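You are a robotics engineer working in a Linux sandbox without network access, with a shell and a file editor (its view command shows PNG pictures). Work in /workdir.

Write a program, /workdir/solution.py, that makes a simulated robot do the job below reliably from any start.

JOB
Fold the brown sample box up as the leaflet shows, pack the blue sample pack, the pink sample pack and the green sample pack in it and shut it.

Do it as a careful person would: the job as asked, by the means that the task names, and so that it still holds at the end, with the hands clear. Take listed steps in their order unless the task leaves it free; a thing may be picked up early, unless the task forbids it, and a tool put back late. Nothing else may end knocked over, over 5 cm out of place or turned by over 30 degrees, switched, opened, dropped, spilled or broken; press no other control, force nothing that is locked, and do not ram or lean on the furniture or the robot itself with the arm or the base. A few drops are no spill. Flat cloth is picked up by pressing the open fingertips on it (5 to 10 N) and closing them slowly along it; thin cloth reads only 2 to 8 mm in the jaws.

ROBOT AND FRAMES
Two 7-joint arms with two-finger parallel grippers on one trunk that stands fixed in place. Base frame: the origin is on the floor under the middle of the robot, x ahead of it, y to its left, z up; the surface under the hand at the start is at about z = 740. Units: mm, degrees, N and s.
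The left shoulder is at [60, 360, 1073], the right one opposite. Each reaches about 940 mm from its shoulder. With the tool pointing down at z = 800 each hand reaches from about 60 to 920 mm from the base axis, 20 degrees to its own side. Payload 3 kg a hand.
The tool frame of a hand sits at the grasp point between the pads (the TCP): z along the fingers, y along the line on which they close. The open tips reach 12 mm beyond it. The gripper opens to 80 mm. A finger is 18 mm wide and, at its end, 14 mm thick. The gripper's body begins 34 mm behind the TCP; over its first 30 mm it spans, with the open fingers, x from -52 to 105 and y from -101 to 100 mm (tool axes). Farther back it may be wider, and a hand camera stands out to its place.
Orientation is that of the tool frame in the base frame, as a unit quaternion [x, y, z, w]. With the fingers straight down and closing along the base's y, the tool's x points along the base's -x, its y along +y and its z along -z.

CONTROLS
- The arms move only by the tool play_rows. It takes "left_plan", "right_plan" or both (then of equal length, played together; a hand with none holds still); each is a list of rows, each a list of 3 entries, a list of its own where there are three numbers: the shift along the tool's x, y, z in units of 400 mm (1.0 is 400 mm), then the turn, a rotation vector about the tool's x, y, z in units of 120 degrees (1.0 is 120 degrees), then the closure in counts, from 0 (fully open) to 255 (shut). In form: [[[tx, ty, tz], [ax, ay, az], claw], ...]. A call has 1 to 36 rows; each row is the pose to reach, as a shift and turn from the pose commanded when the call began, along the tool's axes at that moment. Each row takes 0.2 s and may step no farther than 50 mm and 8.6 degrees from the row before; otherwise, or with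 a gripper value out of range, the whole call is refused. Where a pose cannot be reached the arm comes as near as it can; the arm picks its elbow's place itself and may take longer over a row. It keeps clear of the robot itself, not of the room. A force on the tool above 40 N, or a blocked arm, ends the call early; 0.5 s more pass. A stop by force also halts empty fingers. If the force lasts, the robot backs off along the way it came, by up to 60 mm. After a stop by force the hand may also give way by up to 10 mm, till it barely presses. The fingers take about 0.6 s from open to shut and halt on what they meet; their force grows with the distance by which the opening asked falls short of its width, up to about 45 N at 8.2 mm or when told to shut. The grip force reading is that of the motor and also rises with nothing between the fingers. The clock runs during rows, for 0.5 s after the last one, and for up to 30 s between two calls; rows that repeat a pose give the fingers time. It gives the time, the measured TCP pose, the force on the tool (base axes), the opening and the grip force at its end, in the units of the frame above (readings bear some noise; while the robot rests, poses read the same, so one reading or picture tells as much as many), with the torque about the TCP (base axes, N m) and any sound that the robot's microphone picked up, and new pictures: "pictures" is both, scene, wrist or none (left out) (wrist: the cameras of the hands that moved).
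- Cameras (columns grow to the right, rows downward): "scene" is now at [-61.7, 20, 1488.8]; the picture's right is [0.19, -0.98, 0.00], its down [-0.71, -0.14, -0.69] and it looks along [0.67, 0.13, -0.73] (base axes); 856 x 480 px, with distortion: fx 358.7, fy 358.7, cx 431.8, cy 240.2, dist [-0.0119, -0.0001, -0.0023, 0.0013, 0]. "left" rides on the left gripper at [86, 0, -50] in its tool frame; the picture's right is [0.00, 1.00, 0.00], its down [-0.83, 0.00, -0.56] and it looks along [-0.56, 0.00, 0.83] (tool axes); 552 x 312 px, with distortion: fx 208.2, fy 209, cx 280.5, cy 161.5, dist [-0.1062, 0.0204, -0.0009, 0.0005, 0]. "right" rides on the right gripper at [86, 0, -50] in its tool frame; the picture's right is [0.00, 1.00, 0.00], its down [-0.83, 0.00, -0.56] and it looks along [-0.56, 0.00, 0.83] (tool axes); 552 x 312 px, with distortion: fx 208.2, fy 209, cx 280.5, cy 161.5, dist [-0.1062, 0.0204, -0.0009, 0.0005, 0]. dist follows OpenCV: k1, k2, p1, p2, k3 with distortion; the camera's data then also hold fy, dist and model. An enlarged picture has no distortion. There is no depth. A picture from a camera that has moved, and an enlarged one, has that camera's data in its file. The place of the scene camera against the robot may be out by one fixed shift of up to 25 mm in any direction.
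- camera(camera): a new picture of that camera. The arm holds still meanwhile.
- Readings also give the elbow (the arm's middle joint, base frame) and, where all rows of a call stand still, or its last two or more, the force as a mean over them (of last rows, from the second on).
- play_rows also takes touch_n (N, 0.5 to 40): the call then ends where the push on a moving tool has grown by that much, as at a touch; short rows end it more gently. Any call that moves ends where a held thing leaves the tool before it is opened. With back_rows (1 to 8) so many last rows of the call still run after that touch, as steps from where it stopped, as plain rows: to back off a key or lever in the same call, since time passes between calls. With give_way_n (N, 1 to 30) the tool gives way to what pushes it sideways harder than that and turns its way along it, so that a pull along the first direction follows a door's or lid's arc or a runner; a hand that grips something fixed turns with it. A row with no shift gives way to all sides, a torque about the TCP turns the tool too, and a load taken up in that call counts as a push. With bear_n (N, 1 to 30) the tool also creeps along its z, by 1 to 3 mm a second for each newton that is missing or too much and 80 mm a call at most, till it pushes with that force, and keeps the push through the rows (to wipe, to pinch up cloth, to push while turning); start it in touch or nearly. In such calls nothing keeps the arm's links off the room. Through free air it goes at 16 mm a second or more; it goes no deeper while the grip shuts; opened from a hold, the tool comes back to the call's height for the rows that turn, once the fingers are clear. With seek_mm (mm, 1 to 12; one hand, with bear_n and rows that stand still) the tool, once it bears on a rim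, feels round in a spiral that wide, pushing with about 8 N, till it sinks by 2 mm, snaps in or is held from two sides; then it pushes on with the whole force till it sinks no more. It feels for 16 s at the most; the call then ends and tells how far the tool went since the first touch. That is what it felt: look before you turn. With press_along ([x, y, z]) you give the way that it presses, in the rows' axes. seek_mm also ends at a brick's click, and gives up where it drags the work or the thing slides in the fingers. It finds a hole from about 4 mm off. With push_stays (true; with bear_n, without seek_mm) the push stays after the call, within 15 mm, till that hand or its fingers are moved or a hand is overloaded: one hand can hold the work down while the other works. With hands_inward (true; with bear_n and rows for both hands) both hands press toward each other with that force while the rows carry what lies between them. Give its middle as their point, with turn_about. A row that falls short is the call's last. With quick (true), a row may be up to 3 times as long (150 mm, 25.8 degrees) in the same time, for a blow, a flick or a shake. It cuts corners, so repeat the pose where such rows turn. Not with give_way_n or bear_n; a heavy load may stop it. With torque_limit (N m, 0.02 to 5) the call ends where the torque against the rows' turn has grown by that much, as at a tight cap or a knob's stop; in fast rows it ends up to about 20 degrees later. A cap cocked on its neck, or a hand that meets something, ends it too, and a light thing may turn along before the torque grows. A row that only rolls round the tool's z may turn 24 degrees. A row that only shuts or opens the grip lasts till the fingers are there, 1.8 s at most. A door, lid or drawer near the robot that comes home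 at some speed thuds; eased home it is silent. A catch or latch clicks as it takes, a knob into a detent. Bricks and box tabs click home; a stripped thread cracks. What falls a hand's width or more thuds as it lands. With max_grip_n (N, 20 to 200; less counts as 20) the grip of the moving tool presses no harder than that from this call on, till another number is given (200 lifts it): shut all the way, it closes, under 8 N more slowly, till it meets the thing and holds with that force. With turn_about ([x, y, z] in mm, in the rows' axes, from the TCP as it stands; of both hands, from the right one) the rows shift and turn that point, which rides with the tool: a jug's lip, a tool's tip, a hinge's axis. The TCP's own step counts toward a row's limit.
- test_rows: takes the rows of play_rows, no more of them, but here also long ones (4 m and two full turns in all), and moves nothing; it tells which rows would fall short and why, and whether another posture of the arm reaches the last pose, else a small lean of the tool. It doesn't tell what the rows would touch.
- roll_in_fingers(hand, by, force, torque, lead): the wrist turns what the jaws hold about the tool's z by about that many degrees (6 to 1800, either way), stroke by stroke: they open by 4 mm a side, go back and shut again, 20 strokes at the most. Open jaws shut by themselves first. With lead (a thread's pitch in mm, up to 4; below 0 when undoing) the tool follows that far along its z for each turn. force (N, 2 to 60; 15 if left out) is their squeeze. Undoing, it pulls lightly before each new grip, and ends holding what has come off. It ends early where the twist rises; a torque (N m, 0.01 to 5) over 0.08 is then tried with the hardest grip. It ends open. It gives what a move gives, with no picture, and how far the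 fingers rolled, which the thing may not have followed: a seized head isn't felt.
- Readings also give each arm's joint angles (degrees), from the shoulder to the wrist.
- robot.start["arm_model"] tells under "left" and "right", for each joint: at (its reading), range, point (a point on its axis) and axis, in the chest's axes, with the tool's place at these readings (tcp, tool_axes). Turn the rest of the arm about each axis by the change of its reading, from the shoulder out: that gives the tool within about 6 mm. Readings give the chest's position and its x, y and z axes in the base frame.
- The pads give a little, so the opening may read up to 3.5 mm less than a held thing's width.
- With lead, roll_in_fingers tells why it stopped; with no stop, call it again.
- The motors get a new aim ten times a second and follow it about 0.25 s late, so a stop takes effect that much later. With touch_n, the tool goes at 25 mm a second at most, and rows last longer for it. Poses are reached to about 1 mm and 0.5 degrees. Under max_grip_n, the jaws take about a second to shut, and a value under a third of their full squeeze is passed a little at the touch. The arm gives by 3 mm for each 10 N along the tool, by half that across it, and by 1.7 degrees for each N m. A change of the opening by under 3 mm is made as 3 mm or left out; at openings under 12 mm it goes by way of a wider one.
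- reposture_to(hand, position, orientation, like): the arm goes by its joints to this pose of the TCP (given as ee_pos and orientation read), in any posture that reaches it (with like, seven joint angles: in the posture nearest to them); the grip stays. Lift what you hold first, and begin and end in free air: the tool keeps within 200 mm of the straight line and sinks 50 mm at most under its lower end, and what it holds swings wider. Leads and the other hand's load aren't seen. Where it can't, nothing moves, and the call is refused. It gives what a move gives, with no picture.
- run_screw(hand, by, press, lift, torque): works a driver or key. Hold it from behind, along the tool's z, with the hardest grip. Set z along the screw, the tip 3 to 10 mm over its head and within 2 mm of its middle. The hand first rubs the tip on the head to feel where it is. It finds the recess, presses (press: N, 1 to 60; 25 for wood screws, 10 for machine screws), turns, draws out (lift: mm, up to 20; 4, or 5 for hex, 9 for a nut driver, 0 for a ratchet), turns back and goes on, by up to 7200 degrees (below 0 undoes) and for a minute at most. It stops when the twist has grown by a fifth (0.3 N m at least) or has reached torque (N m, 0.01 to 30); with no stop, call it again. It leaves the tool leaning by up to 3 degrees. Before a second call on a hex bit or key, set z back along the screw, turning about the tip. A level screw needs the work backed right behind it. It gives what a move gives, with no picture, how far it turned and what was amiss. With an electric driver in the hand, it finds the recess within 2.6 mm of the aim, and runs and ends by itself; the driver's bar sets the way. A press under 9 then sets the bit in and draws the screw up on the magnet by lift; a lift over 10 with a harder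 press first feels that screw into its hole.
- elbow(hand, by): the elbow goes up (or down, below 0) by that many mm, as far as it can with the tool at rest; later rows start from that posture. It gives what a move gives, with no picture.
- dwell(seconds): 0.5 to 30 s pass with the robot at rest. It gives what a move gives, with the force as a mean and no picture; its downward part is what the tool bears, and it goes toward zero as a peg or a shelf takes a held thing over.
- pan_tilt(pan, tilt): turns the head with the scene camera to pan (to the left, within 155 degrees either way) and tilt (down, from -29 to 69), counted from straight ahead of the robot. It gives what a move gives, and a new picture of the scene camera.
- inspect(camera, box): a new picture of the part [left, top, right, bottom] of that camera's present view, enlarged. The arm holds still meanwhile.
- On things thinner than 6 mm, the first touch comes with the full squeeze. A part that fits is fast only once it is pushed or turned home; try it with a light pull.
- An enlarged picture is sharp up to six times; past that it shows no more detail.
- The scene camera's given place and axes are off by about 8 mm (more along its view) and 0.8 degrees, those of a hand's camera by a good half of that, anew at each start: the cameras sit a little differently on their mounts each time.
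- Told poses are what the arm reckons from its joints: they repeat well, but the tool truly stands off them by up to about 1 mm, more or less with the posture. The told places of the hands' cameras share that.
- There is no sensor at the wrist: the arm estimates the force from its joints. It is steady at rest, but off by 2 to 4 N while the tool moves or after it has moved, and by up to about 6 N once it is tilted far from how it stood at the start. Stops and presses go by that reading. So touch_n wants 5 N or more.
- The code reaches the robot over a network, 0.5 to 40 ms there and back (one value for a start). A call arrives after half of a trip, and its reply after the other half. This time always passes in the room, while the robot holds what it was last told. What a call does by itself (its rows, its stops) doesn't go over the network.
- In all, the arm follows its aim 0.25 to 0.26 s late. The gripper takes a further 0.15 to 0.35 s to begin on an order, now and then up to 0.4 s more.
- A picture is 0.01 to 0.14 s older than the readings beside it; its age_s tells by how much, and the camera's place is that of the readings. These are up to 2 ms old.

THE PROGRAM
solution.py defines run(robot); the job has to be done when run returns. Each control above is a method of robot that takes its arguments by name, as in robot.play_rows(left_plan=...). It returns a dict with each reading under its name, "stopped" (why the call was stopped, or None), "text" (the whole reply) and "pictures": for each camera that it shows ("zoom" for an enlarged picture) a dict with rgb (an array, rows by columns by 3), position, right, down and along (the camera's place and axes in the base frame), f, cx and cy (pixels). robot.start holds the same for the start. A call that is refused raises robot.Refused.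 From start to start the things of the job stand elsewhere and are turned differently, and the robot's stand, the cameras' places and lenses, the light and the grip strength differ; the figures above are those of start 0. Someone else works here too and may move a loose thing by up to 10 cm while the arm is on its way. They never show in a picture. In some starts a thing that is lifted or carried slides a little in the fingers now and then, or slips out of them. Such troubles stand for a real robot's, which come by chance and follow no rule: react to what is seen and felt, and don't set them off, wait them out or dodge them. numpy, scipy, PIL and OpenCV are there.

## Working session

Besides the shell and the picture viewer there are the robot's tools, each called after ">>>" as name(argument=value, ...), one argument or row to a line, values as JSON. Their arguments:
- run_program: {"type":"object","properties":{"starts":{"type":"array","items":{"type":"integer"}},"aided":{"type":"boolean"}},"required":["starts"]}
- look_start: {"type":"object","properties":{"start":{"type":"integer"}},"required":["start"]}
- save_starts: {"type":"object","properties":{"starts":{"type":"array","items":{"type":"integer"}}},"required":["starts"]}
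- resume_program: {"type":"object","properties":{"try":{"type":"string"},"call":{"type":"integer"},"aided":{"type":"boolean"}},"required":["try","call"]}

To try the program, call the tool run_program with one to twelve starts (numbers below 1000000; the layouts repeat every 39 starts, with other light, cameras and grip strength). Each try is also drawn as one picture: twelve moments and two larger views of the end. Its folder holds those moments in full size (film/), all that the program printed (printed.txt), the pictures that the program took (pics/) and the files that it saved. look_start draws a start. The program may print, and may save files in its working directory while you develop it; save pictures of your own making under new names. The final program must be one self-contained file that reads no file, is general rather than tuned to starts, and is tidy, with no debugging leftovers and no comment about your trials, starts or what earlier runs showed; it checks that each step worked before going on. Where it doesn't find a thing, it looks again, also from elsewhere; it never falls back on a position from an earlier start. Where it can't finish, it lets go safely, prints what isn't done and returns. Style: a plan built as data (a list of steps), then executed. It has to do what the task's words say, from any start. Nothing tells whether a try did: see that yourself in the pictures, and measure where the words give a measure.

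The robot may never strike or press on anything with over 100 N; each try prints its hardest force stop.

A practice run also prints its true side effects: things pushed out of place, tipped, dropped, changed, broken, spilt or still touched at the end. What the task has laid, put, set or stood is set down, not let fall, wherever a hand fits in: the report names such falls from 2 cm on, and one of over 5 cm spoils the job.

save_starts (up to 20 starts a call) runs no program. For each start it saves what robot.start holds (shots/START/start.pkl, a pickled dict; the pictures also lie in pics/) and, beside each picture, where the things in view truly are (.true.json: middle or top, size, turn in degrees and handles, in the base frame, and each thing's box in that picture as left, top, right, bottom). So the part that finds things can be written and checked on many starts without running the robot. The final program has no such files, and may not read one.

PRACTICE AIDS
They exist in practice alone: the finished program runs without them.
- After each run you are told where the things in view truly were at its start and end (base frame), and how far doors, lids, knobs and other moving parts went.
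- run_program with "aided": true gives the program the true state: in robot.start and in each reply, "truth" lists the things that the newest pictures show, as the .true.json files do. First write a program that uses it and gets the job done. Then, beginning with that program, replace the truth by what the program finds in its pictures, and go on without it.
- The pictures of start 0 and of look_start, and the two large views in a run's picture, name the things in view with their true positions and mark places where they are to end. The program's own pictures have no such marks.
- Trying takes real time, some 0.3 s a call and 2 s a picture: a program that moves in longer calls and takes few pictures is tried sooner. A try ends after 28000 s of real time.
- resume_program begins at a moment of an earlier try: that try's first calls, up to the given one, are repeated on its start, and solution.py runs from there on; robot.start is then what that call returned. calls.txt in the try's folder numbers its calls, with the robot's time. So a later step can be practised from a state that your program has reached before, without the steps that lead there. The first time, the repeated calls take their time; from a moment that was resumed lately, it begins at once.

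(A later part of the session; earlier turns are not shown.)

```bash
cd /workdir && sed -n 1,440p src/c_job.py
```

```text
# ------------------------------------------------------------------- reach, and poses at a pack

def reach(hand, point):
    return np.linalg.norm(point[:2] - SHOULDER[hand])


def within_reach(hand, pose):
    """Goes by the wrist, which stands about 205 mm behind the TCP."""
    return reach(hand, pose.p - pose.R[:, 2] * 205) < 770


def in_upright_reach(point, margin=0):
    return UPRIGHT_REACH[0] + margin < reach('left', point) < UPRIGHT_REACH[1] - margin


def footprint(frame, length=PACK[0], width=PACK[1]):
    return frame.to_base([(a * length / 2, b * width / 2, 0) for a in (-1, 1) for b in (-1, 1)])


def jaws_round(pack):
    """The footprint of jaws that stand open 8 mm to either side of the pack."""
    return footprint(pack, 2 * HALF_PAD, PACK[1] + 2 * (8 + FINGER))


def grasp(pack, gap):
    camera = 1 if abs(wrap(pack.yaw - 80)) < 90 else -1
    return pack.tool(vec(0, 0, pack.underside + GRIP_HEIGHT), -UP, vec(camera, 0, 0), gap)


# ------------------------------------------------------------------------- poses at the box

def pressing(box, spot, camera, lean=(0, 0), angle=0, height=CARD):
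    """Shut fingers standing on the card at spot, the hand leaning toward lean by angle."""
    c, s = heading(angle)
    R = axes(-UP * c - vec(*lean, 0) * s, vec(*camera, 0))
    corners = np.array([R @ vec(a * HALF_PAD, b * FINGER, TIP) for a in (-1, 1) for b in (-1, 1)])
    lowest = corners[corners[:, 2] < corners[:, 2].min() + 0.5].mean(0)
    return Pose(box.to_base(vec(*spot, height) - lowest), box.R @ R, 0)


def across(box, point, lean, gap, camera, x=0):
    """Jaws that close in the box's y-z plane, their tips round point (y, z), leaning to the lid's end."""
    c, s = heading(lean)
    return box.tool(vec(x, *point), vec(0, -s, -c), vec(camera, 0, 0), gap)


def poking(box, point, lean, camera, corner):
    """Shut fingers with one long edge of their tips (corner: 1 front, -1 back) at point (y, z)."""
    c, s = heading(lean)
    front = vec(0, -c, s)
    return box.tool(vec(0, *point) - front * corner * HALF_PAD, vec(0, -s, -c), front * camera)


def on_lid(wall, lid, along, out=CARD / 2):
    """(y, z) on the lid's outer face, for these angles of the back wall and the lid."""
    return (vec(END_Y, CARD / 2) + WALL * heading(wall) + along * heading(wall + lid)
            + out * heading(wall + lid - 90))


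def on_flap(lid, flap, along, out=CARD / 2):
    return on_lid(90, lid, LID, 0) + along * heading(90 + lid + flap) + out * heading(lid + flap)


def on_inner_wall(wall, roll, along):
    """(y, z) on the inner wall's outer face, its two upper creases being bent by roll each."""
    reach = (WALL * heading(wall) + WALL_TOP * heading(wall + roll) + along * heading(wall + 2 * roll)
             + CARD / 2 * heading(wall + 2 * roll - 90))
    return vec(-END_Y - reach[0], CARD / 2 + reach[1])


# A panel that is swung up by the lifter while the other hand holds the card down at spot, leaning
# away by slant.  The lifter cants toward side so that one corner of its tips leads, and leans
# outward as the panel rises (lean: angles of the panel, leans at them).
Crease = namedtuple('Crease', 'lifter hinge outward length side cant lean spot away slant')
NEAR_LEAN, FAR_LEAN = ((40, 90), (0, 20)), ((70, 130), (0, 12))
LEFTWARD, RIGHTWARD = (0, -1), (0, 1)
CREASES = {
    'near wing': Crease('left', (WING_X, 210), (1, 0), WING, LEFTWARD, 12, NEAR_LEAN, (-45, 272), RIGHTWARD, 16),
    'far wing': Crease('right', (-WING_X, 252), (-1, 0), WING, RIGHTWARD, 12, FAR_LEAN, (40, 210), LEFTWARD, 16),
    'flap': Crease('right', (0, END_Y + WALL + LID), (0, 1), FLAP, (1, 0), 10, ((40, 90), (0, 15)),
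                   (0, 180), LEFTWARD, 12),
    'front wall': Crease('left', (0, -END_Y), (0, -1), WALL + WALL_TOP + INNER_WALL, (1, 0), 12, NEAR_LEAN,
                         (0, 35), RIGHTWARD, 0),
}


def panel(side, name):
    return ('near ' if side > 0 else 'far ') + name


def facing_side(box):
    return 1 if box.R[0, 0] < 0 else -1


def side_crease(box, side):
    """How a side wall is raised where the blank lies, with each hand keeping to its own side."""
    facing, outward = side == facing_side(box), box.R[:, 0] * side
    lifter = 'left' if outward[1] > (-0.05 if facing else 0.05) else 'right'
    left = np.sign(box.R[1, 1])
    own = left if lifter == 'left' else -left
    shift = left * np.clip(reach('left', box.origin) - 700, 0, 35)
    spot = (-35 * side, shift - 20 * own)
    slant = np.clip((reach(other(lifter), box.to_base((*spot, 0))) - 735) / 2.8, 16, 30)
    return Crease(lifter, (side * SIDE_X, shift + 20 * own), (side, 0), WALL, (0, own), 12,
                  NEAR_LEAN if facing else FAR_LEAN, spot, (0, -own), slant)


def holding(box, crease, wall=0):
    """A spot on the lid rises with the angle of the back wall."""
    camera = np.negative(crease.outward) if crease.slant else (-1, 0)
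    rise = (crease.spot[1] - END_Y) * (heading(wall) - heading(0))
    return pressing(box, crease.spot, camera, crease.away, crease.slant).moved(box.R @ vec(0, *rise))


class Swing:
    """Poses of a fingertip's corner in the plane in which a panel swings about its crease."""

    def __init__(self, box, crease):
        self.box, self.crease = box, crease
        self.hinge, self.out = vec(*crease.hinge, CARD / 2), vec(*crease.outward, 0)

    def at(self, point, lean=0):
        R = axes(-UP, self.out)
        side = np.sign(R[:, 1] @ vec(*self.crease.side, 0))
        R = turn(np.cross(UP, self.out), lean) @ R @ turn(UP, side * 20) @ turn((1, 0, 0), side * self.crease.cant)
        corner = self.hinge + self.out * point[0] + UP * point[1]
        return Pose(self.box.to_base(corner - R @ vec(-HALF_PAD, side * FINGER, TIP)), self.box.R @ R, 0)

    def under(self, angle, short=0):
        """The point of the panel's outer face that lies short of its free edge by so much."""
        return (self.crease.length - short) * heading(angle) + CARD / 2 * heading(angle - 90)

    def pressed(self, arms):
        """How far the panel holds the lifter back from its aim; a mm is about 2.5 N."""
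        return arms.given(self.crease.lifter) @ self.box.R @ self.out

    def pushing(self, angle, bite):
        lean, depth = np.interp(angle, *self.crease.lean), 13
        if angle > 90 - lean:
            return self.at(self.under(angle, depth) + bite * heading(angle + 90), lean)
        point = self.under(angle) - vec(bite, 0) - depth * heading(90 - lean)
        return self.at((point[0], max(point[1], 1.5)), lean)


# ---------------------------------------------------------------------------------- the job

class Job:
    def __init__(self, robot):
        self.arms = Arms(robot)
        self.eyes = Eyes(self.arms)
        self.station = self.berth = None       # where the box is folded, and where it is packed
        self.trouble = ''                      # what went wrong in the last attempt

    # ---- common moves

    def look_round(self):
        for hand in HANDS:
            self.arms.settle(hand)
        self.eyes.survey()
        self.choose_station()

    def withdraw(self):
        with suppress(Trouble):
            self.arms.let_go()

    def approach(self, goals, height=110):
        """Brings the hands to the box and makes sure that it still is where it was seen."""
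        self.arms.travel(goals, height)
        if not self.eyes.box_in_place():
            raise Trouble('the box has been moved')

    def hold_down(self, hand, pose, force):
        free, self.arms.holder = self.arms.force(hand), hand
        self.arms.go(hand, pose.raised(-force / 3), step=4)
        self.arms.bear(hand, force, free)

    # ---- making room

    def choose_station(self):
        """Within easy reach, with room for the hands behind the box and for the packs to its left."""
        edge, y, (xs, ys) = self.eyes.edge, min(-40, self.eyes.left - 345), self.eyes.obstacles.T
        behind = xs[(ys > y - 330) & (ys < y + 80)].min(initial=MAP_X.max())
        self.station = Frame(np.clip(min(570, behind - 255), edge + 80, edge + 190), y, 180)
        self.berth = Frame(max(self.station.x, edge + 115), y, 180)

    def blank_route(self):
        """Places of the blank on its way; one that lies the wrong way round swings over the front edge."""
        box, route = self.eyes.box, []
        if abs(wrap(box.yaw - 180)) > 75:
            yaws = sweep(wrap(box.yaw), 180, 90)
            route = [Frame(self.eyes.edge + 125, min(box.y, -200), yaw) for yaw in yaws]
        return route + [self.station]

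    def work_zone(self):
        outline = [(s * x, y, 0) for s in (-1, 1) for x, y in ((140, -137), (90, -184), (140, 265), (80, 322))]
        stops = [self.eyes.box] + self.blank_route()
        points = [a.toward(b, k).to_base(outline) for a, b in zip(stops, stops[1:]) for k in np.linspace(0, 1, 6)]
        points.append(self.station.to_base([(40, -205, 0), (-40, -205, 0), (155, -145, 0), (-155, -145, 0)]))
        return np.concatenate(points)

    def packs_in_the_way(self, margin=8):
        zone = self.work_zone()
        return [c for c, pack in self.eyes.packs.items() if clearance(footprint(pack), zone) < margin]

    def free_spot(self, colour):
        """The nearest place for this pack outside the work zone where all packs can still be gripped."""
        def cost(spot):
            """A pack that lies out of reach needs room to be dragged in."""
            crowding = sum(max(0, 230 - spot.distance(pack)) for pack in others if not in_upright_reach(pack.origin))
            return spot.distance(eyes.packs[colour]) + 80 * (spot.yaw == 0) + 3 * crowding

        eyes, zone = self.eyes, self.work_zone()
        others = [pack for c, pack in eyes.packs.items() if c != colour]
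        spots = [Pack(x, y, yaw) for yaw in (0, 90) for x in np.arange(eyes.edge + 45, eyes.edge + 350, 15)
                 for y in np.arange(self.station.y + 170, eyes.left - 40, 12)]
        for spot in sorted(spots, key=cost):
            if (in_upright_reach(spot.origin, 25) and clearance(footprint(spot), zone) > 14
                    and all(clearance(a(spot), b(pack)) > 6 for pack in others
                            for a, b in ((footprint, footprint), (jaws_round, footprint), (footprint, jaws_round)))):
                return spot
        raise Trouble(f'there is no free place for the {colour} pack')

    def lay_aside(self, colour):
        spot = self.free_spot(colour)
        self.pick(colour)
        self.put(colour, spot)

    def clear_packs(self):
        self.lay_aside(min(self.packs_in_the_way(), key=lambda c: reach('left', self.eyes.packs[c].origin)))

    def first_side_in_reach(self):
        box = self.eyes.box
        crease = side_crease(box, facing_side(box))
        return ('out of reach' not in self.trouble
                and within_reach(other(crease.lifter), holding(box, crease))
                and within_reach(crease.lifter, Swing(box, crease).at((crease.length, 0)))
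                and within_reach(crease.lifter, Swing(box, crease).pushing(142, 2)))

    def drag_blank(self):
        """Shut fingers press lightly on the flat blank and take it along, though not all the way."""
        arms, box = self.arms, self.eyes.box
        way = vec(max(self.station.x, self.eyes.edge + 150), self.station.y, TABLE) - box.origin
        way *= min(105 / np.linalg.norm(way), 1.5)
        start = pressing(Frame(*(box.origin - way / 4)[:2], 0), (0, 0), RIGHT_OF_ROBOT)
        self.approach({'right': start.raised(8)})
        self.hold_down('right', start, 5)
        arms.go('right', arms.aim['right'].moved(way), step=3, bear_n=5)
        arms.go('right', start.moved(way).raised(25), step=8)

    def slide_box(self, route):
        """Takes the box by a raised side wall and slides it along the route."""
        def pinch(place, gap):
            wall = vec(side * heading(angle)[0], 0, heading(angle)[1])
            return place.tool(vec(side * SIDE_X, 0, CARD / 2) + wall * 26, -wall, vec(0, camera, 0), gap)

        arms, place = self.arms, self.eyes.box
        side = max((1, -1), key=lambda s: self.eyes.angles[panel(s, 'side')] + 10 * s)
        angle, camera = self.eyes.angles[panel(side, 'side')], 0
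        for goal in route:
            best = np.sign(place.toward(goal, 0.5).R[:2, 1] @ RIGHT_OF_ROBOT)
            if best != camera:
                if camera:
                    arms.grip('right', 30)
                    arms.go('right', arms.aim['right'].raised(40))
                come = arms.travel if camera else self.approach
                camera = best
                come({'right': pinch(place, 30).raised(40)}, 80)
                arms.go('right', pinch(place, 30), step=15)
                arms.grip('right', 0)
            arms.go('right', *[pinch(place.toward(goal, s), 0).raised(1) for s in np.linspace(0, 1, 15)[1:]], step=15)
            place = goal
        arms.grip('right', 30)
        arms.go('right', arms.aim['right'].raised(50))

    # ---- folding

    def holder_arc(self, crease):
        """The way on which the holder lays the raised lid on the table; the tray tips up meanwhile."""
        return [holding(self.eyes.box, crease, wall).raised(6) for wall in sweep(54, 0, 6)]

    def close_in(self, crease, pose):
        """Brings the holder just over its spot, and the lifter to pose."""
        holder = self.arms.holder = other(crease.lifter)
        if crease.spot[1] > END_Y:
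            arc = self.holder_arc(crease)
            self.approach({holder: arc[0]})
            self.arms.go(holder, *arc, step=15)
            self.arms.travel({crease.lifter: pose})
        else:
            self.approach({holder: holding(self.eyes.box, crease).raised(6), crease.lifter: pose})

    def raise_edge(self, swing, top, attempt):
        """Holds the card down, presses a fingertip's corner against the panel's cut edge and lifts it."""
        def felt_level(point, height):
            """How much higher than thought a surface lies that the fingertip has come to rest on."""
            return arms.measured(lifter).p[2] - swing.at((point, height - CARD / 2)).p[2]

        arms, crease = self.arms, swing.crease
        lifter, holder, hold, start = crease.lifter, other(crease.lifter), holding(swing.box, crease), crease.length + 6
        overhang = self.eyes.edge - swing.box.to_base(swing.hinge + swing.out * crease.length)[0]
        self.close_in(crease, swing.at((start, 4)))
        free = arms.force(holder)
        if abs(overhang) < 18:
            # By the table's edge the fingertip has to pass just over the table: it feels the card's height.
            spot = crease.length - 34
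            arms.go(lifter, *[swing.at(point) for point in ((start, 18), (spot, 18), (spot, 4))], step=20)
            arms.go(lifter, swing.at((spot, -0.5)), step=3)
            swing.hinge[2] += felt_level(spot, CARD)
            arms.go(lifter, *[swing.at(point) for point in ((spot, 18), (start, 18), (start, 4))], step=20)
        low = -CARD / 2 + (-1.5 if overhang >= 18 else 0.5 if overhang > -18 else -2)
        arms.move({holder: [hold.raised(-7)], lifter: [swing.at((start, low))]}, step=3)
        arms.bear(holder, 23, free)
        if overhang <= -18:
            # On the table it slides along just touching.
            swing.hinge[2] += felt_level(start, 0)
            arms.go(lifter, *[swing.at((start - way, -CARD / 2 - 0.7)) for way in (0, 2, 4, 6)])
            low = -CARD / 2 - 0.7 - np.clip(felt_level(start, 0) - 0.3, 0, 1.5)
        for bite in range(4, 15, 2):
            arms.go(lifter, swing.at((crease.length - bite, low)), step=2)
            if swing.pressed(arms) > 3.6:
                break
        if swing.pressed(arms) < 2:
            raise Trouble('the fingertip has missed the edge')
        swing.hinge += swing.out * (swing.pressed(arms) + 0.7 - bite)
        # Until the crease gives way, too light a press slips and too hard a one rides over the edge.
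        # The arm is stiffer when it pulls toward the robot.
        press = (4.8 if (swing.box.R @ swing.out)[0] > 0.5 else 6.8) + (0, 0, 1, -1)[attempt % 4]
        arms.go(lifter, *[swing.at(swing.under(a, np.interp(a, (18, 33), (press, 7)))
                                   + vec(0, low + CARD / 2 + min(a / 3, 2))) for a in sweep(3, top, 3)])

    def crease(self, name, top, dwell, attempt):
        """Bends a panel over to the angle top, from where it springs back part of the way."""
        arms, box, angle = self.arms, self.eyes.box, self.eyes.angles[name]
        crease = CREASES.get(name) or side_crease(box, 1 if name == 'near side' else -1)
        lifter, holder, swing, hold = crease.lifter, other(crease.lifter), Swing(box, crease), holding(box, crease)
        first = max(15, angle - 12)
        if angle < 18:
            self.raise_edge(swing, 60, attempt)
            if swing.pressed(arms) < 1.2:
                raise Trouble('the fingertip has slipped off the edge')
            height = swing.under(first)[1]
            arms.go(lifter, swing.at(swing.under(45) + vec(10, 4)), swing.at((crease.length + 8, height)),
                    swing.at((crease.length + 5, 1.5)), step=10)
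        else:
            self.close_in(crease, swing.pushing(first, -6))
            self.hold_down(holder, hold, 22)
        arms.go(lifter, *[swing.pushing(a, np.interp(a, (60, 120), (6, 2))) for a in sweep(first, top, 5)])
        arms.wait(dwell)
        back = [swing.pushing(a, 0) for a in np.linspace(top, top * 0.5, 6)]
        arms.go(lifter, *back, back[-1].raised(50))
        if crease.spot[1] > END_Y:
            arms.go(lifter, arms.aim[lifter].moved(box.R @ vec(*np.negative(crease.away), 1) * 80))
            arms.park(lifter)
            arms.go(holder, *self.holder_arc(crease)[::-1], step=15)
        else:
            arms.go(holder, hold.raised(70))

    def fold_ears(self, end, enough):
        """Pinches each ear of the front (end -1) or back (1) and rolls it in about its crease."""
        def pinch(side, angle, gap, up=0):
            c, s = heading(self.eyes.angles[panel(side, 'side')] + 3)
            wall, inward = vec(side * c, 0, s), vec(-side * s, 0, c)
            ear = vec(0, end, 0) * heading(angle)[0] + inward * heading(angle)[1]
            return box.tool(vec(side * SIDE_X, end * EAR_Y, CARD / 2) + wall * (26 + up) + ear * 30, -wall, ear, gap)

        arms, box, hand = self.arms, self.eyes.box, 'left' if end < 0 else 'right'
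        hold = pressing(box, (0, 190 if end < 0 else -160), (0, -end), (0, -end), 10)
        ears = {side: self.eyes.angles[panel(side, 'front ear' if end < 0 else 'back ear')] for side in (-1, 1)}
        for k, side in enumerate(side for side in ears if ears[side] < enough):
            start = ears[side]
            if k == 0:
                self.approach({other(hand): hold.raised(6), hand: pinch(side, start, 30, 35)})
                self.hold_down(other(hand), hold, 20)
                arms.go(hand, pinch(side, start, 30), step=15)
            else:
                arms.travel({hand: pinch(side, start, 30)}, 90)
            arms.grip(hand, 0)
            arms.go(hand, *[pinch(side, a, 0) for a in sweep(start, 142, 7.9)[1:]])
            arms.wait(4)
            arms.go(hand, *[pinch(side, a, 0) for a in sweep(142, 90, 7.9)[1:]])
            arms.go(hand, *[pinch(side, 90, 20)] * 3, pinch(side, 90, 20, 50))
        arms.go(other(hand), hold.raised(70))

    def press_back_ears(self, enough):
        """Pushes the back ears further in, so that they stay clear of the back wall."""
        def push(side, angle, off=0):
            c, s = heading(angle)
            point = (vec(side * SIDE_X, EAR_Y) + 40 * vec(-side * s, c) + (CARD / 2 + off) * vec(side * c, s)
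                     + vec(-side * FINGER, HALF_PAD))
            return box.tool(vec(*point, 25), -UP, vec(0, 1, 0))

        arms, box = self.arms, self.eyes.box
        hold = pressing(box, (0, -55), (0, -1), (0, -1), 10)
        ears = {side: self.eyes.angles[panel(side, 'back ear')] for side in (-1, 1)}
        for k, side in enumerate(side for side in ears if ears[side] < enough):
            start = push(side, ears[side], 10)
            if k == 0:
                self.approach({'left': hold.raised(6), 'right': start.raised(35)})
                self.hold_down('left', hold, 20)
            arms.travel({'right': start}, 80)
            arms.go('right', *[push(side, a) for a in sweep(ears[side], 163, 5)])
            arms.go('right', *[push(side, a) for a in sweep(160, 70, 10)])
        arms.move({'left': [hold.raised(80)], 'right': [arms.aim['right'].raised(60)]})

    def lift_front_wall(self, attempt):
        arms, box = self.arms, self.eyes.box
        self.raise_edge(Swing(box, CREASES['front wall']), 66, attempt)
        arms.go('left', arms.aim['left'].moved(box.R @ vec(0, -75, 5)), step=15)
        arms.go('right', arms.aim['right'].raised(85))

    def roll_front_wall(self):
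        """The leading finger raises the front wall and rolls the inner wall over; the palm seats its tabs."""
        def jaws(point, lean, gap, share=0):
            """Point lies at the leading (share 1) or trailing (-1) pad, or between them."""
            return across(box, point - share * gap / 2 * heading(lean), -lean, gap, 1, x=-45)

        def leading_back(point, lean):
            return jaws(point - FINGER * heading(lean), lean, 44, 1)

        def side_grip(gap, down=0):
            c, s = heading(87)
            wall = vec(c, 0, s)
            return box.tool(vec(SIDE_X, 50, CARD / 2) + wall * (24 - down),
                            -wall * heading(15)[0] - vec(0, heading(15)[1], 0), vec(0, 1, 0), gap)

        arms, box, angles = self.arms, self.eyes.box, self.eyes.angles
        start, rolled = min(angles['front wall'], 60), angles['wall top'] + angles['inner wall']
        over_the_top = [jaws(on_inner_wall(91, roll, 36), 20, 44, 1) for roll in (38, 43, 47)]
        if rolled < 22:
            path = [leading_back(on_inner_wall(start, 0, INNER_WALL) - vec(14, 12), 0)]
            path += [leading_back(on_inner_wall(a, 0, INNER_WALL) - vec(0, 12), 0) for a in sweep(start, 60, 10)]
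            course = [(68, 3, 5), (78, 5, 10), (91, 7, 20)] + [(92, roll, 20) for roll in (12, 17, 22, 27, 33)]
            path += [leading_back(on_inner_wall(wall, roll, 37 + roll / 5), lean) for wall, roll, lean in course]
            path += over_the_top
        elif rolled < 75:
            course = np.linspace((start - 14, rolled / 2, 22), (92, 33, 42), 9)
            path = [leading_back(on_inner_wall(*point), 20) for point in course] + over_the_top
        else:
```

```bash
cd /workdir && sed -n 441,870p src/c_job.py
```

```text
            outer_face = [vec(-END_Y - 2, 0) + 41 * heading(180 - a) for a in sweep(start - 14, 90, 8)]
            path = [jaws(point, 20, 70, -1) for point in outer_face]
            path += [jaws(outer_face[-1], 20, gap, -1) for gap in (62, 53, 44, 44)]
        path += [jaws(vec(-83.5, z), lean, gap, -1) for z, lean, gap in (
            (35, 17, 44), (33, 13, 44), (31, 10, 41), (28, 7, 37), (26, 5, 33), (24, 2, 29), (23, 0, 25),
            (22, 0, 21), (21, 0, 17), (21, 0, 13))]
        self.approach({'right': side_grip(30).raised(40), 'left': path[0].raised(50)}, 150)
        arms.move({'right': [side_grip(30)], 'left': path[:1]}, step=15)
        arms.grip('right', 0)
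        free, arms.holder = arms.force('left'), 'right'
        arms.go('right', side_grip(0, 3))
        arms.go('left', *path[1:], step=8)
        # Where the tabs scrape on the floor, a firm squeeze lifts them.  After that the jaws only
        # guide the inner wall: squeezed, it could not slide down.
        upright = partial(jaws, vec(-78.3, 20), 0)
        arms.go('left', *[upright(8.5)] * 4)
        for _ in range(4):
            if arms.width('left') < 10.3:
                break
            for gap in (0, 20, 8.5):
                arms.go('left', *[upright(gap)] * 4)
        clicks = arms.clicks
        arms.go('left', jaws(vec(-78.3, 4), 0, 8.5), step=4)
        arms.bear('left', 26, free)
        for _ in range(2):
            if arms.clicks < clicks + 2:
                arms.go('left', *[arms.aim['left']] * 18, bear_n=30)
        arms.go('left', *[arms.aim['left'].opened(16)] * 18, bear_n=30)
        arms.go('left', arms.aim['left'].raised(17), step=3)
        arms.grip('left', 40)
        arms.go('left', arms.aim['left'].raised(65), step=15)
        arms.grip('right', 30)
        arms.go('right', arms.aim['right'].moved(box.R @ vec(0, 40, 70)))

    def seat_front_wall(self):
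        arms, box = self.arms, self.eyes.box
        top = across(box, (-EAR_Y, WALL + CARD), 0, 0, 1, x=-10)
        self.approach({'left': top.raised(10)})
        self.hold_down('left', top, 27)
        arms.go('left', top.raised(25), step=5)

    def raise_back_wall(self):
        """The tray is tipped a little, so that a finger gets under the flap's edge and swings the lid up."""
        def pinch(tip, gap, up=0):
            point = vec(-END_Y, 0) + 3.4 * heading(tip) + (28 + up) * heading(tip + 90)
            return across(box, point, -tip, gap, -1)

        def finger(angle, overlap, tip=0):
            """The camera has to be on top, which takes the wrist near the end of its range."""
            edge = vec(-END_Y, 0) + 2 * END_Y * heading(tip) + (WALL + LID + FLAP) * heading(angle)
            pose = poking(box, edge - overlap * heading(max(angle, 50)), 40, 1, 1)
            return pose._replace(R=pose.R @ turn(UP, -13))

        arms, box = self.arms, self.eyes.box
        aside = box.R @ vec(0, 70, 0)
        self.approach({'left': pinch(0, 30).raised(40), 'right': finger(8, 36, 10).moved(aside)})
        arms.go('left', pinch(0, 30), step=15)
        arms.grip('left', 0)
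        arms.holder = 'left'
        arms.go('left', pinch(10, 0, 1))
        arms.go('right', finger(8, 36, 10), step=10)
        # The finger draws back as it lifts: pushed edgewise, the lid would buckle at its own crease.
        course = ((11, 35, 10), (14, 31, 6), (17, 27, 3), (20, 23, 0))
        arms.move({'left': [pinch(tip, 0, tip / 10) for _, _, tip in course],
                   'right': [finger(*c) for c in course]}, step=8)
        arms.go('right', *[finger(a, np.interp(a, (20, 50), (23, 16))) for a in sweep(25, 93, 5)], step=20)
        arms.wait(3)
        arms.go('right', *[finger(a, 16) for a in sweep(88, 25, 9)], finger(25, 16).moved(aside), step=30)
        arms.grip('left', 30)
        arms.go('left', pinch(0, 30, 60))

    def level_tray(self):
        """Takes the tipped tray by its front wall and sets it down."""
        def pinch(tip, gap, up=0):
            point = vec(END_Y, 0) + (END_Y + EAR_Y) * heading(180 - tip) + (28 + up) * heading(90 - tip)
            return across(self.eyes.box, point, tip, gap, -1)

        arms, tip = self.arms, self.eyes.angles['floor']
        self.approach({'left': pinch(tip, 36, 40)})
        arms.go('left', pinch(tip, 36), step=15)
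        arms.grip('left', 0)
        arms.go('left', *[pinch(a, 0) for a in sweep(tip, 6, 4)])
        arms.feel('left', pinch(0, 0, -8), 6)
        arms.grip('left', 30)
        arms.go('left', pinch(0, 30, 60))

    # ---- packing

    def obstacles(self, colour, height):
        """The panels and the other packs that rise more than so far over this pack's underside."""
        eyes = self.eyes
        bodies = solids(placed_panels(eyes.box, eyes.angles))
        bodies += [pack.corners() for c, pack in eyes.packs.items() if c != colour]
        return [body for body in bodies if body[:, 2].max() > TABLE + eyes.packs[colour].underside + height]

    def room_for_jaws(self, colour, shift=0):
        """Further up, where the walls can meet them, the fingers are thicker than at their tips."""
        jaws = jaws_round(self.eyes.packs[colour]) + shift
        return min([np.inf] + [clearance(jaws, body) - thicker for height, thicker in ((GRIP_HEIGHT, 0), (35, 12))
                               for body in self.obstacles(colour, height)])

    def drag_pack(self, colour, shift):
        """A fingertip rests lightly on the pack and takes it along; the hand leans where it has to."""
        arms, pack = self.arms, self.eyes.packs[colour]
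        camera, lean, angle = (-1, 0), (0, 0), 0
        if not in_upright_reach(pack.origin):
            too_far = np.sign(reach('left', pack.origin) - np.mean(UPRIGHT_REACH))
            lean = unit(SHOULDER['left'] - pack.origin[:2]) * too_far
            camera, angle = -lean, 35
        touch = pressing(Frame(pack.x, pack.y, 0), 6 * unit(shift)[:2], camera, lean, angle, pack.underside + PACK[2])
        arms.travel({'left': touch.raised(10)})
        if not arms.feel('left', touch.raised(-4), 5):
            raise Trouble(f'the {colour} pack is not where it was seen')
        arms.go('left', arms.aim['left'].raised(-1.5))
        arms.go('left', arms.aim['left'].moved(shift), step=5)
        arms.go('left', arms.aim['left'].raised(10), step=4)
        arms.go('left', arms.aim['left'].raised(50))

    def make_way(self, colour):
        """Lays aside the nearest loose pack that can be gripped where it is."""
        packs = self.eyes.packs
        loose = [c for c in COLOURS if c != colour and self.off_the_tray(c)
                 and in_upright_reach(packs[c].origin) and self.room_for_jaws(c) > 0]
        if not loose:
            raise Trouble(f'the {colour} pack is hemmed in')
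        self.lay_aside(min(loose, key=lambda c: packs[c].distance(packs[colour])))

    def draw_clear(self, colour):
        """Drags the pack by the shortest free way to where an upright hand has room to grip it."""
        def shifts(step, turn_by):
            around = (vec(*heading(a), 0) * way for way in range(15, 300, step) for a in range(0, 360, turn_by))
            return [shift for shift in around if self.eyes.on_table(pack.origin + shift, 45)]

        def free(a, b, margin):
            swept = np.concatenate([footprint(pack) + a + (b - a) * share for share in (0.2, 1)])
            return all(clearance(swept, body) > min(room, margin) - 1 for body, room in bodies)

        pack = self.eyes.packs[colour]
        bodies = [(body, clearance(footprint(pack), body)) for body in self.obstacles(colour, 1)]
        goals = [shift for shift in shifts(10, 10)
                 if in_upright_reach(pack.origin + shift, 30) and self.room_for_jaws(colour, shift) > 4]
        straight = (goal for goal in goals if free(0, goal, 4))
        corners = (shift for shift in shifts(30, 15)[::-1]
                   if reach('left', pack.origin + shift) < reach('left', pack.origin) and free(0, shift, 10)
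                   and any(free(shift, goal, 10) for goal in goals[::3]))
        shift = next(chain(straight, corners), None)
        if shift is None:
            self.make_way(colour)
        else:
            self.drag_pack(colour, shift)
        self.arms.park()
        self.eyes.look()

    def hover_over(self, colour):
        """Comes down over the pack, and follows it if it is moved meanwhile."""
        pack, height = self.eyes.packs[colour], 70
        for _ in range(6):
            self.arms.travel({'left': grasp(pack, 60).raised(height)}, 0)
            last, pack = pack, self.eyes.pack_below('left', colour)
            steady = pack.distance(last) < (15 if height == 70 else 5)
            if steady and height < 70:
                return pack
            height = 45 if steady else 70
        raise Trouble(f'the {colour} pack does not keep still')

    def pick(self, colour):
        for _ in range(3):
            if not in_upright_reach(self.eyes.packs[colour].origin):
                self.draw_clear(colour)
        arms, pack = self.arms, self.hover_over(colour)
        if self.room_for_jaws(colour) < -1:
            self.draw_clear(colour)
            pack = self.hover_over(colour)
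        pose = grasp(pack, np.clip(50 + 2 * self.room_for_jaws(colour), 48, 62))
        arms.go('left', pose.raised(45), pose.raised(18), step=20)
        if arms.feel('left', pose, 8):
            raise Trouble(f'the fingers met something beside the {colour} pack')
        arms.grip('left', 0, max_grip_n=25)
        self.check_grip(colour)

    def check_grip(self, colour):
        if abs(self.arms.width('left') - PACK[1]) > 6:
            raise Trouble(f'the {colour} pack is not in the fingers')

    def carry(self, goal, sag):
        """Takes the held pack to above goal, just over the other packs and, near the box, over its walls."""
        def at(pose, height):
            return pose._replace(p=vec(*pose.p[:2], TABLE + sag + height + GRIP_HEIGHT + TIP))

        tray = self.eyes.box.to_base([(x, y, 0) for x in (-140, 140) for y in (-85, 320)])
        poses = self.arms.crossing('left', goal, goal.p[2], 16)
        heights = [np.interp(clearance(pose.p[None], tray), (62, 100), (WALL + 10, PACK[2] + 8)) for pose in poses]
        self.arms.go('left', *map(at, poses, heights), at(goal, min(heights[-1], WALL + 1)))

    def lower(self, colour, place):
        """Brings the held pack down at place; tells whether it got there.  One that leant is pressed level."""
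        arms, pose, sag = self.arms, grasp(place, 0), self.eyes.packs[colour].underside
        self.carry(pose, sag)
        self.check_grip(colour)
        held = self.eyes.pack_in_hand('left', colour)
        pose = pose.moved(-pose.R[:, 0] * (pose.R[:, 0] @ (held.origin - arms.measured('left').p)))
        arms.go('left', pose._replace(p=vec(*pose.p[:2], arms.aim['left'].p[2])))
        arms.feel('left', pose.raised(-2), 7)
        if sag > 2 * CARD and (arms.measured('left').p - pose.p)[2] > 5:
            arms.feel('left', pose.raised(-2), 14)
        return (arms.measured('left').p - pose.p)[2] < 14

    def put(self, colour, place):
        """Sets the held pack down at place or, if something is in the way there, back where it was."""
        arms, arrived = self.arms, self.lower(colour, place)
        if not arrived:
            self.lower(colour, self.eyes.packs[colour])
        arms.grip('left', PACK[1] + 4.5, max_grip_n=200)
        arms.go('left', arms.aim['left'].raised(25), step=8)
        arms.go('left', arms.aim['left'].raised(45))
        if not arrived:
            raise Trouble(f'the {colour} pack met something on its way down')

    def pack(self, colour, x):
        self.pick(colour)
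        box = self.eyes.box
        self.put(colour, Pack(*box.to_base((x, 4, 0))[:2], box.yaw + 90, CARD))

    def push_packs_over(self):
        """Slides the first two packs toward the far side, which leaves room for the third."""
        def finger(x):
            return box.tool(vec(x + HALF_PAD, y, 9), -UP, vec(1, 0, 0))

        box = self.eyes.box
        x, y, _ = self.place_of('pink')
        self.approach({'left': finger(x + PACK[1] / 2 + 7).raised(55)})
        if self.arms.feel('left', finger(x + PACK[1] / 2 + 7), 8):
            raise Trouble('the fingers met something beside the pink pack')
        self.arms.go('left', finger(2), step=5)
        self.arms.go('left', finger(9), finger(9).raised(70), step=20)

    def packs_under_the_wings(self):
        return [colour for colour in COLOURS if abs(self.place_of(colour)[0]) > 56]

    def centre_pack(self):
        colour = max(COLOURS, key=lambda c: abs(self.place_of(c)[0]))
        x = self.place_of(colour)[0]
        self.drag_pack(colour, self.eyes.box.R @ vec(np.sign(x) * 48 - x, 0, 0))

    # ---- shutting

    def shut_lid(self):
        """The right hand swings the lid over while the left one guides the flap in."""
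        def push(wall, lid, lean, along):
            return poking(box, on_lid(wall, lid, along), lean, -1, 1 if wall + lid < 180 - lean else -1)

        def straddle(lid, gap=60):
            """One finger behind the back wall, the other one on the lid."""
            behind = vec(END_Y + 1, 39)
            offset, along = on_lid(90, lid, 0) - behind, heading(90 + lid)
            reach_on = -offset @ along + np.sqrt((offset @ along) ** 2 - offset @ offset + gap ** 2)
            chord = offset + reach_on * along
            return across(box, behind + chord / 2, np.degrees(np.arctan2(chord[1], -chord[0])), gap, -1)

        def spread(along, lean, gap):
            """The leading finger keeps the lid bent over while the other one passes above the crease."""
            return across(box, on_lid(90, 48, along) + (FINGER + gap / 2) * heading(-lean), lean, gap, -1)

        def guide(lid, flap, out=CARD / 2):
            return poking(box, on_flap(lid, flap, 23, out), -20, 1, -1)

        arms, box, wall, bent = self.arms, self.eyes.box, self.eyes.angles['back wall'], self.eyes.angles['lid']
        if bent < 30:
            swing = [push(a, 0, 40, 130) for a in sweep(max(wall - 18, 5), 90, 10)]
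            swing += [push(90, lid, 45, 130 - lid) for lid in (10, 20, 30)]
        else:
            # A lid that is bent already is pushed low down, or its wings would catch on the ears.
            swing = [push(a, bent + 6, 46, 32) for a in sweep(wall, 90, 8)]
        hold = poking(box, (-83, 51), -40, 1, -0.6)
        self.approach({'left': hold.raised(8), 'right': swing[0].moved(box.R @ vec(0, 40, 0))}, 220)
        self.hold_down('left', hold.raised(1), 10)
        arms.go('right', *swing, push(90, 45, 45, 85), step=25)
        arms.go('right', across(box, on_lid(90, 45, 75), 45, 0, -1))
        course = ((89, 36, 30), (89, 28, 60), (80, 28, 76), (66, 28, 76), (66, 38, 76), (66, 45, 70))
        arms.go('right', *[spread(*c) for c in course], straddle(50), step=10)
        arms.go('left', hold.raised(10), poking(box, (-130, 75), -40, 1, -1), poking(box, (-130, 190), -20, 1, -1))
        arms.go('left', guide(50, 55, 20), guide(50, 62), step=20)
        course = ((55, 75), (62, 88), (68, 99), (74, 100), (79, 99))
        arms.move({'left': [guide(*c) for c in course], 'right': [straddle(c[0]) for c in course]}, step=6)
        arms.go('right', straddle(82), straddle(85), step=4)
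        arms.go('left', poking(box, (-120, 90), -20, 1, -1))
        arms.go('right', *[straddle(lid) for lid in (90, 93, 96)], step=4)
        arms.park('left')
        off = straddle(92)
        arms.go('right', off.moved(-off.R[:, 2] * 8), off.moved(-off.R[:, 2] * 80), step=8)

    # ---- checks

    def folded(self, least, *names):
        return all(self.eyes.angles[name] >= least for name in names)

    def is_shut(self):
        return self.eyes.angles['back wall'] + self.eyes.angles['lid'] > 175

    def place_of(self, colour):
        return self.eyes.box.to_local(self.eyes.packs[colour].origin)

    def off_the_tray(self, colour):
        return clearance(footprint(self.eyes.packs[colour]), footprint(self.eyes.box, 2 * SIDE_X, 2 * END_Y)) > 12

    def packed(self, colour, most):
        """The pack lies square in the tray, on the near side of those packed before it and short of x = most."""
        least = max([-75] + [self.place_of(c)[0] + PACK[1] - 7 for c in COLOURS[:COLOURS.index(colour)]])
        (x, y, _), askew = self.place_of(colour), wrap(self.eyes.packs[colour].yaw - self.eyes.box.yaw - 90, 180)
        return least < x < most and abs(y - 4) < 17 and abs(askew) < 12


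# --------------------------------------------------------------------------------- the plan

# A step is done when its check holds; act(attempt) is tried until then, at most tries times.  Its
# shapes are angles at which it may leave panels; those that all of them name are measured after it.
# Its needs are steps that set right whatever has been disturbed since.
Step = namedtuple('Step', 'what act check shapes tries needs', defaults=[(), 4, ()])

LATCHED = {'front wall': 90, 'wall top': 87, 'inner wall': 93, 'near side': 89, 'far side': 89,
           'near front ear': 90, 'far front ear': 90}
RESTING = [{'floor': 0, 'back wall': 35}, {'floor': 32, 'back wall': 0}]    # on its floor, or on its lid
PART_ROLLED = [{'front wall': 50, 'wall top': 41, 'inner wall': bend} for bend in (0, 63)]
LID_SHAPES = [{'back wall': wall, 'lid': lid, 'flap': flap}
              for wall, lid, flap in ((88, 93, 87), (48, 40, 58), (46, 22, 54))]


def make_plan(job):
    eyes = job.eyes

    def fold(what, act, names, usual, least):
        return Step(what, act, partial(job.folded, least, *names), [dict.fromkeys(names, usual)], 5)

    def crease(name, top, usual, least, dwell=4):
        def act(attempt):
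            job.crease(name, top + min(4 * attempt, 11) * (eyes.angles[name] > 0.8 * usual), dwell, attempt)
        return fold(f'fold the {name} up', act, [name], usual, least)._replace(tries=8)

    def lid_crease(name, top, usual, least, dwell=4):
        return crease(name, top, usual, least, dwell)._replace(shapes=[{**rest, name: usual} for rest in RESTING])

    def pack(colour, x, most, *needs):
        aside = Step(f'take the {colour} pack out again', lambda k: job.lay_aside(colour),
                     partial(job.off_the_tray, colour))
        return Step(f'pack the {colour} pack', lambda k: job.pack(colour, x), partial(job.packed, colour, most),
                    tries=8, needs=(aside, *needs))

    def clear(margin):
        return Step('clear the packs off the work place', lambda k: job.clear_packs(),
                    lambda: not job.packs_in_the_way(margin), tries=10)

    def slide(what, route, distance, angle):
        return Step(what, lambda k: job.slide_box(route()), lambda: eyes.box.near(route()[-1], distance, angle),
                    needs=(level,))

    def needing(needs, *steps):
        return [step._replace(needs=(*needs, *step.needs)) for step in steps]

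    first, second = (panel(side * facing_side(eyes.box), 'side') for side in (1, -1))
    front_ears, back_ears = ([panel(side, f'{end} ear') for side in (1, -1)] for end in ('front', 'back'))
    level = Step('set the tray down', lambda k: job.level_tray(), lambda: not job.folded(10, 'floor'), RESTING)
    blue = pack('blue', -36, -29)
    room = Step('make room for the green pack', lambda k: job.push_packs_over(), lambda: job.place_of('pink')[0] < -14)
    nearer = Step('bring the blank within reach', lambda k: job.drag_blank(), job.first_side_in_reach, tries=6)
    return [
        clear(8),
        *needing([clear(0), nearer], crease(first, 142, 78, 70)),
        *needing([clear(0)], slide('lay the blank square', job.blank_route, 10, 2.5)),
        *needing(
            [clear(-5), slide('put the blank back', job.blank_route, 30, 6)],
            crease(second, 142, 78, 70),
            fold('fold the front ears in', lambda k: job.fold_ears(-1, 68), front_ears, 78, 68),
            fold('fold the back ears in', lambda k: job.fold_ears(1, 60), back_ears, 78, 60),
            fold('lift the front wall', job.lift_front_wall, ['front wall'], 21, 14),
            Step('roll the inner wall over', lambda k: job.roll_front_wall(), partial(job.folded, 80, 'front wall'),
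                 [LATCHED, *PART_ROLLED]),
            Step('click the tabs in', lambda k: job.seat_front_wall(), lambda: job.arms.clicks >= 2, tries=2),
            fold('press the back ears in', lambda k: job.press_back_ears(84), back_ears, 88, 84),
            fold('raise the back wall', lambda k: job.raise_back_wall(), ['back wall'], 36, 25),
            lid_crease('near wing', 161, 89, 84),
            lid_crease('far wing', 160, 89, 84),
            lid_crease('flap', 102, 54, 45, 0.5)),
        level,
        slide('set the tray well on the table', lambda: [job.berth], 15, 4),
        *needing(
            [slide('put the tray back', lambda: [job.berth], 30, 6)],
            blue,
            pack('pink', 26, 40, blue),
            room,
            pack('green', 42, 75, room),
            Step('leave room for the wings', lambda k: job.centre_pack(), lambda: not job.packs_under_the_wings()),
            Step('shut the lid', lambda k: job.shut_lid(), job.is_shut, LID_SHAPES, 6)),
    ]


def carry_out(job, step):
    for attempt in range(step.tries):
        if step.check():
            return True
        for need in step.needs:
            carry_out(job, need)
        try:
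            step.act(attempt)
            job.arms.park()
            job.trouble = ''
        except Trouble as trouble:
            job.trouble = str(trouble)
            print(f'{step.what}: {trouble}')
            job.arms.let_go()
        job.eyes.look(step.shapes)
    return step.check()


def run(robot):
    job = Job(robot)
    try:
        job.look_round()
    except Trouble as trouble:
        print(f'Nothing is done: {trouble}')
        job.withdraw()
        return
    plan = make_plan(job)
    try:
        while plan and carry_out(job, plan[0]):
            plan.pop(0)
    except Trouble as trouble:
        print(trouble)
        job.withdraw()
    if plan:
        print('Not done:', '; '.join(step.what for step in plan))
```

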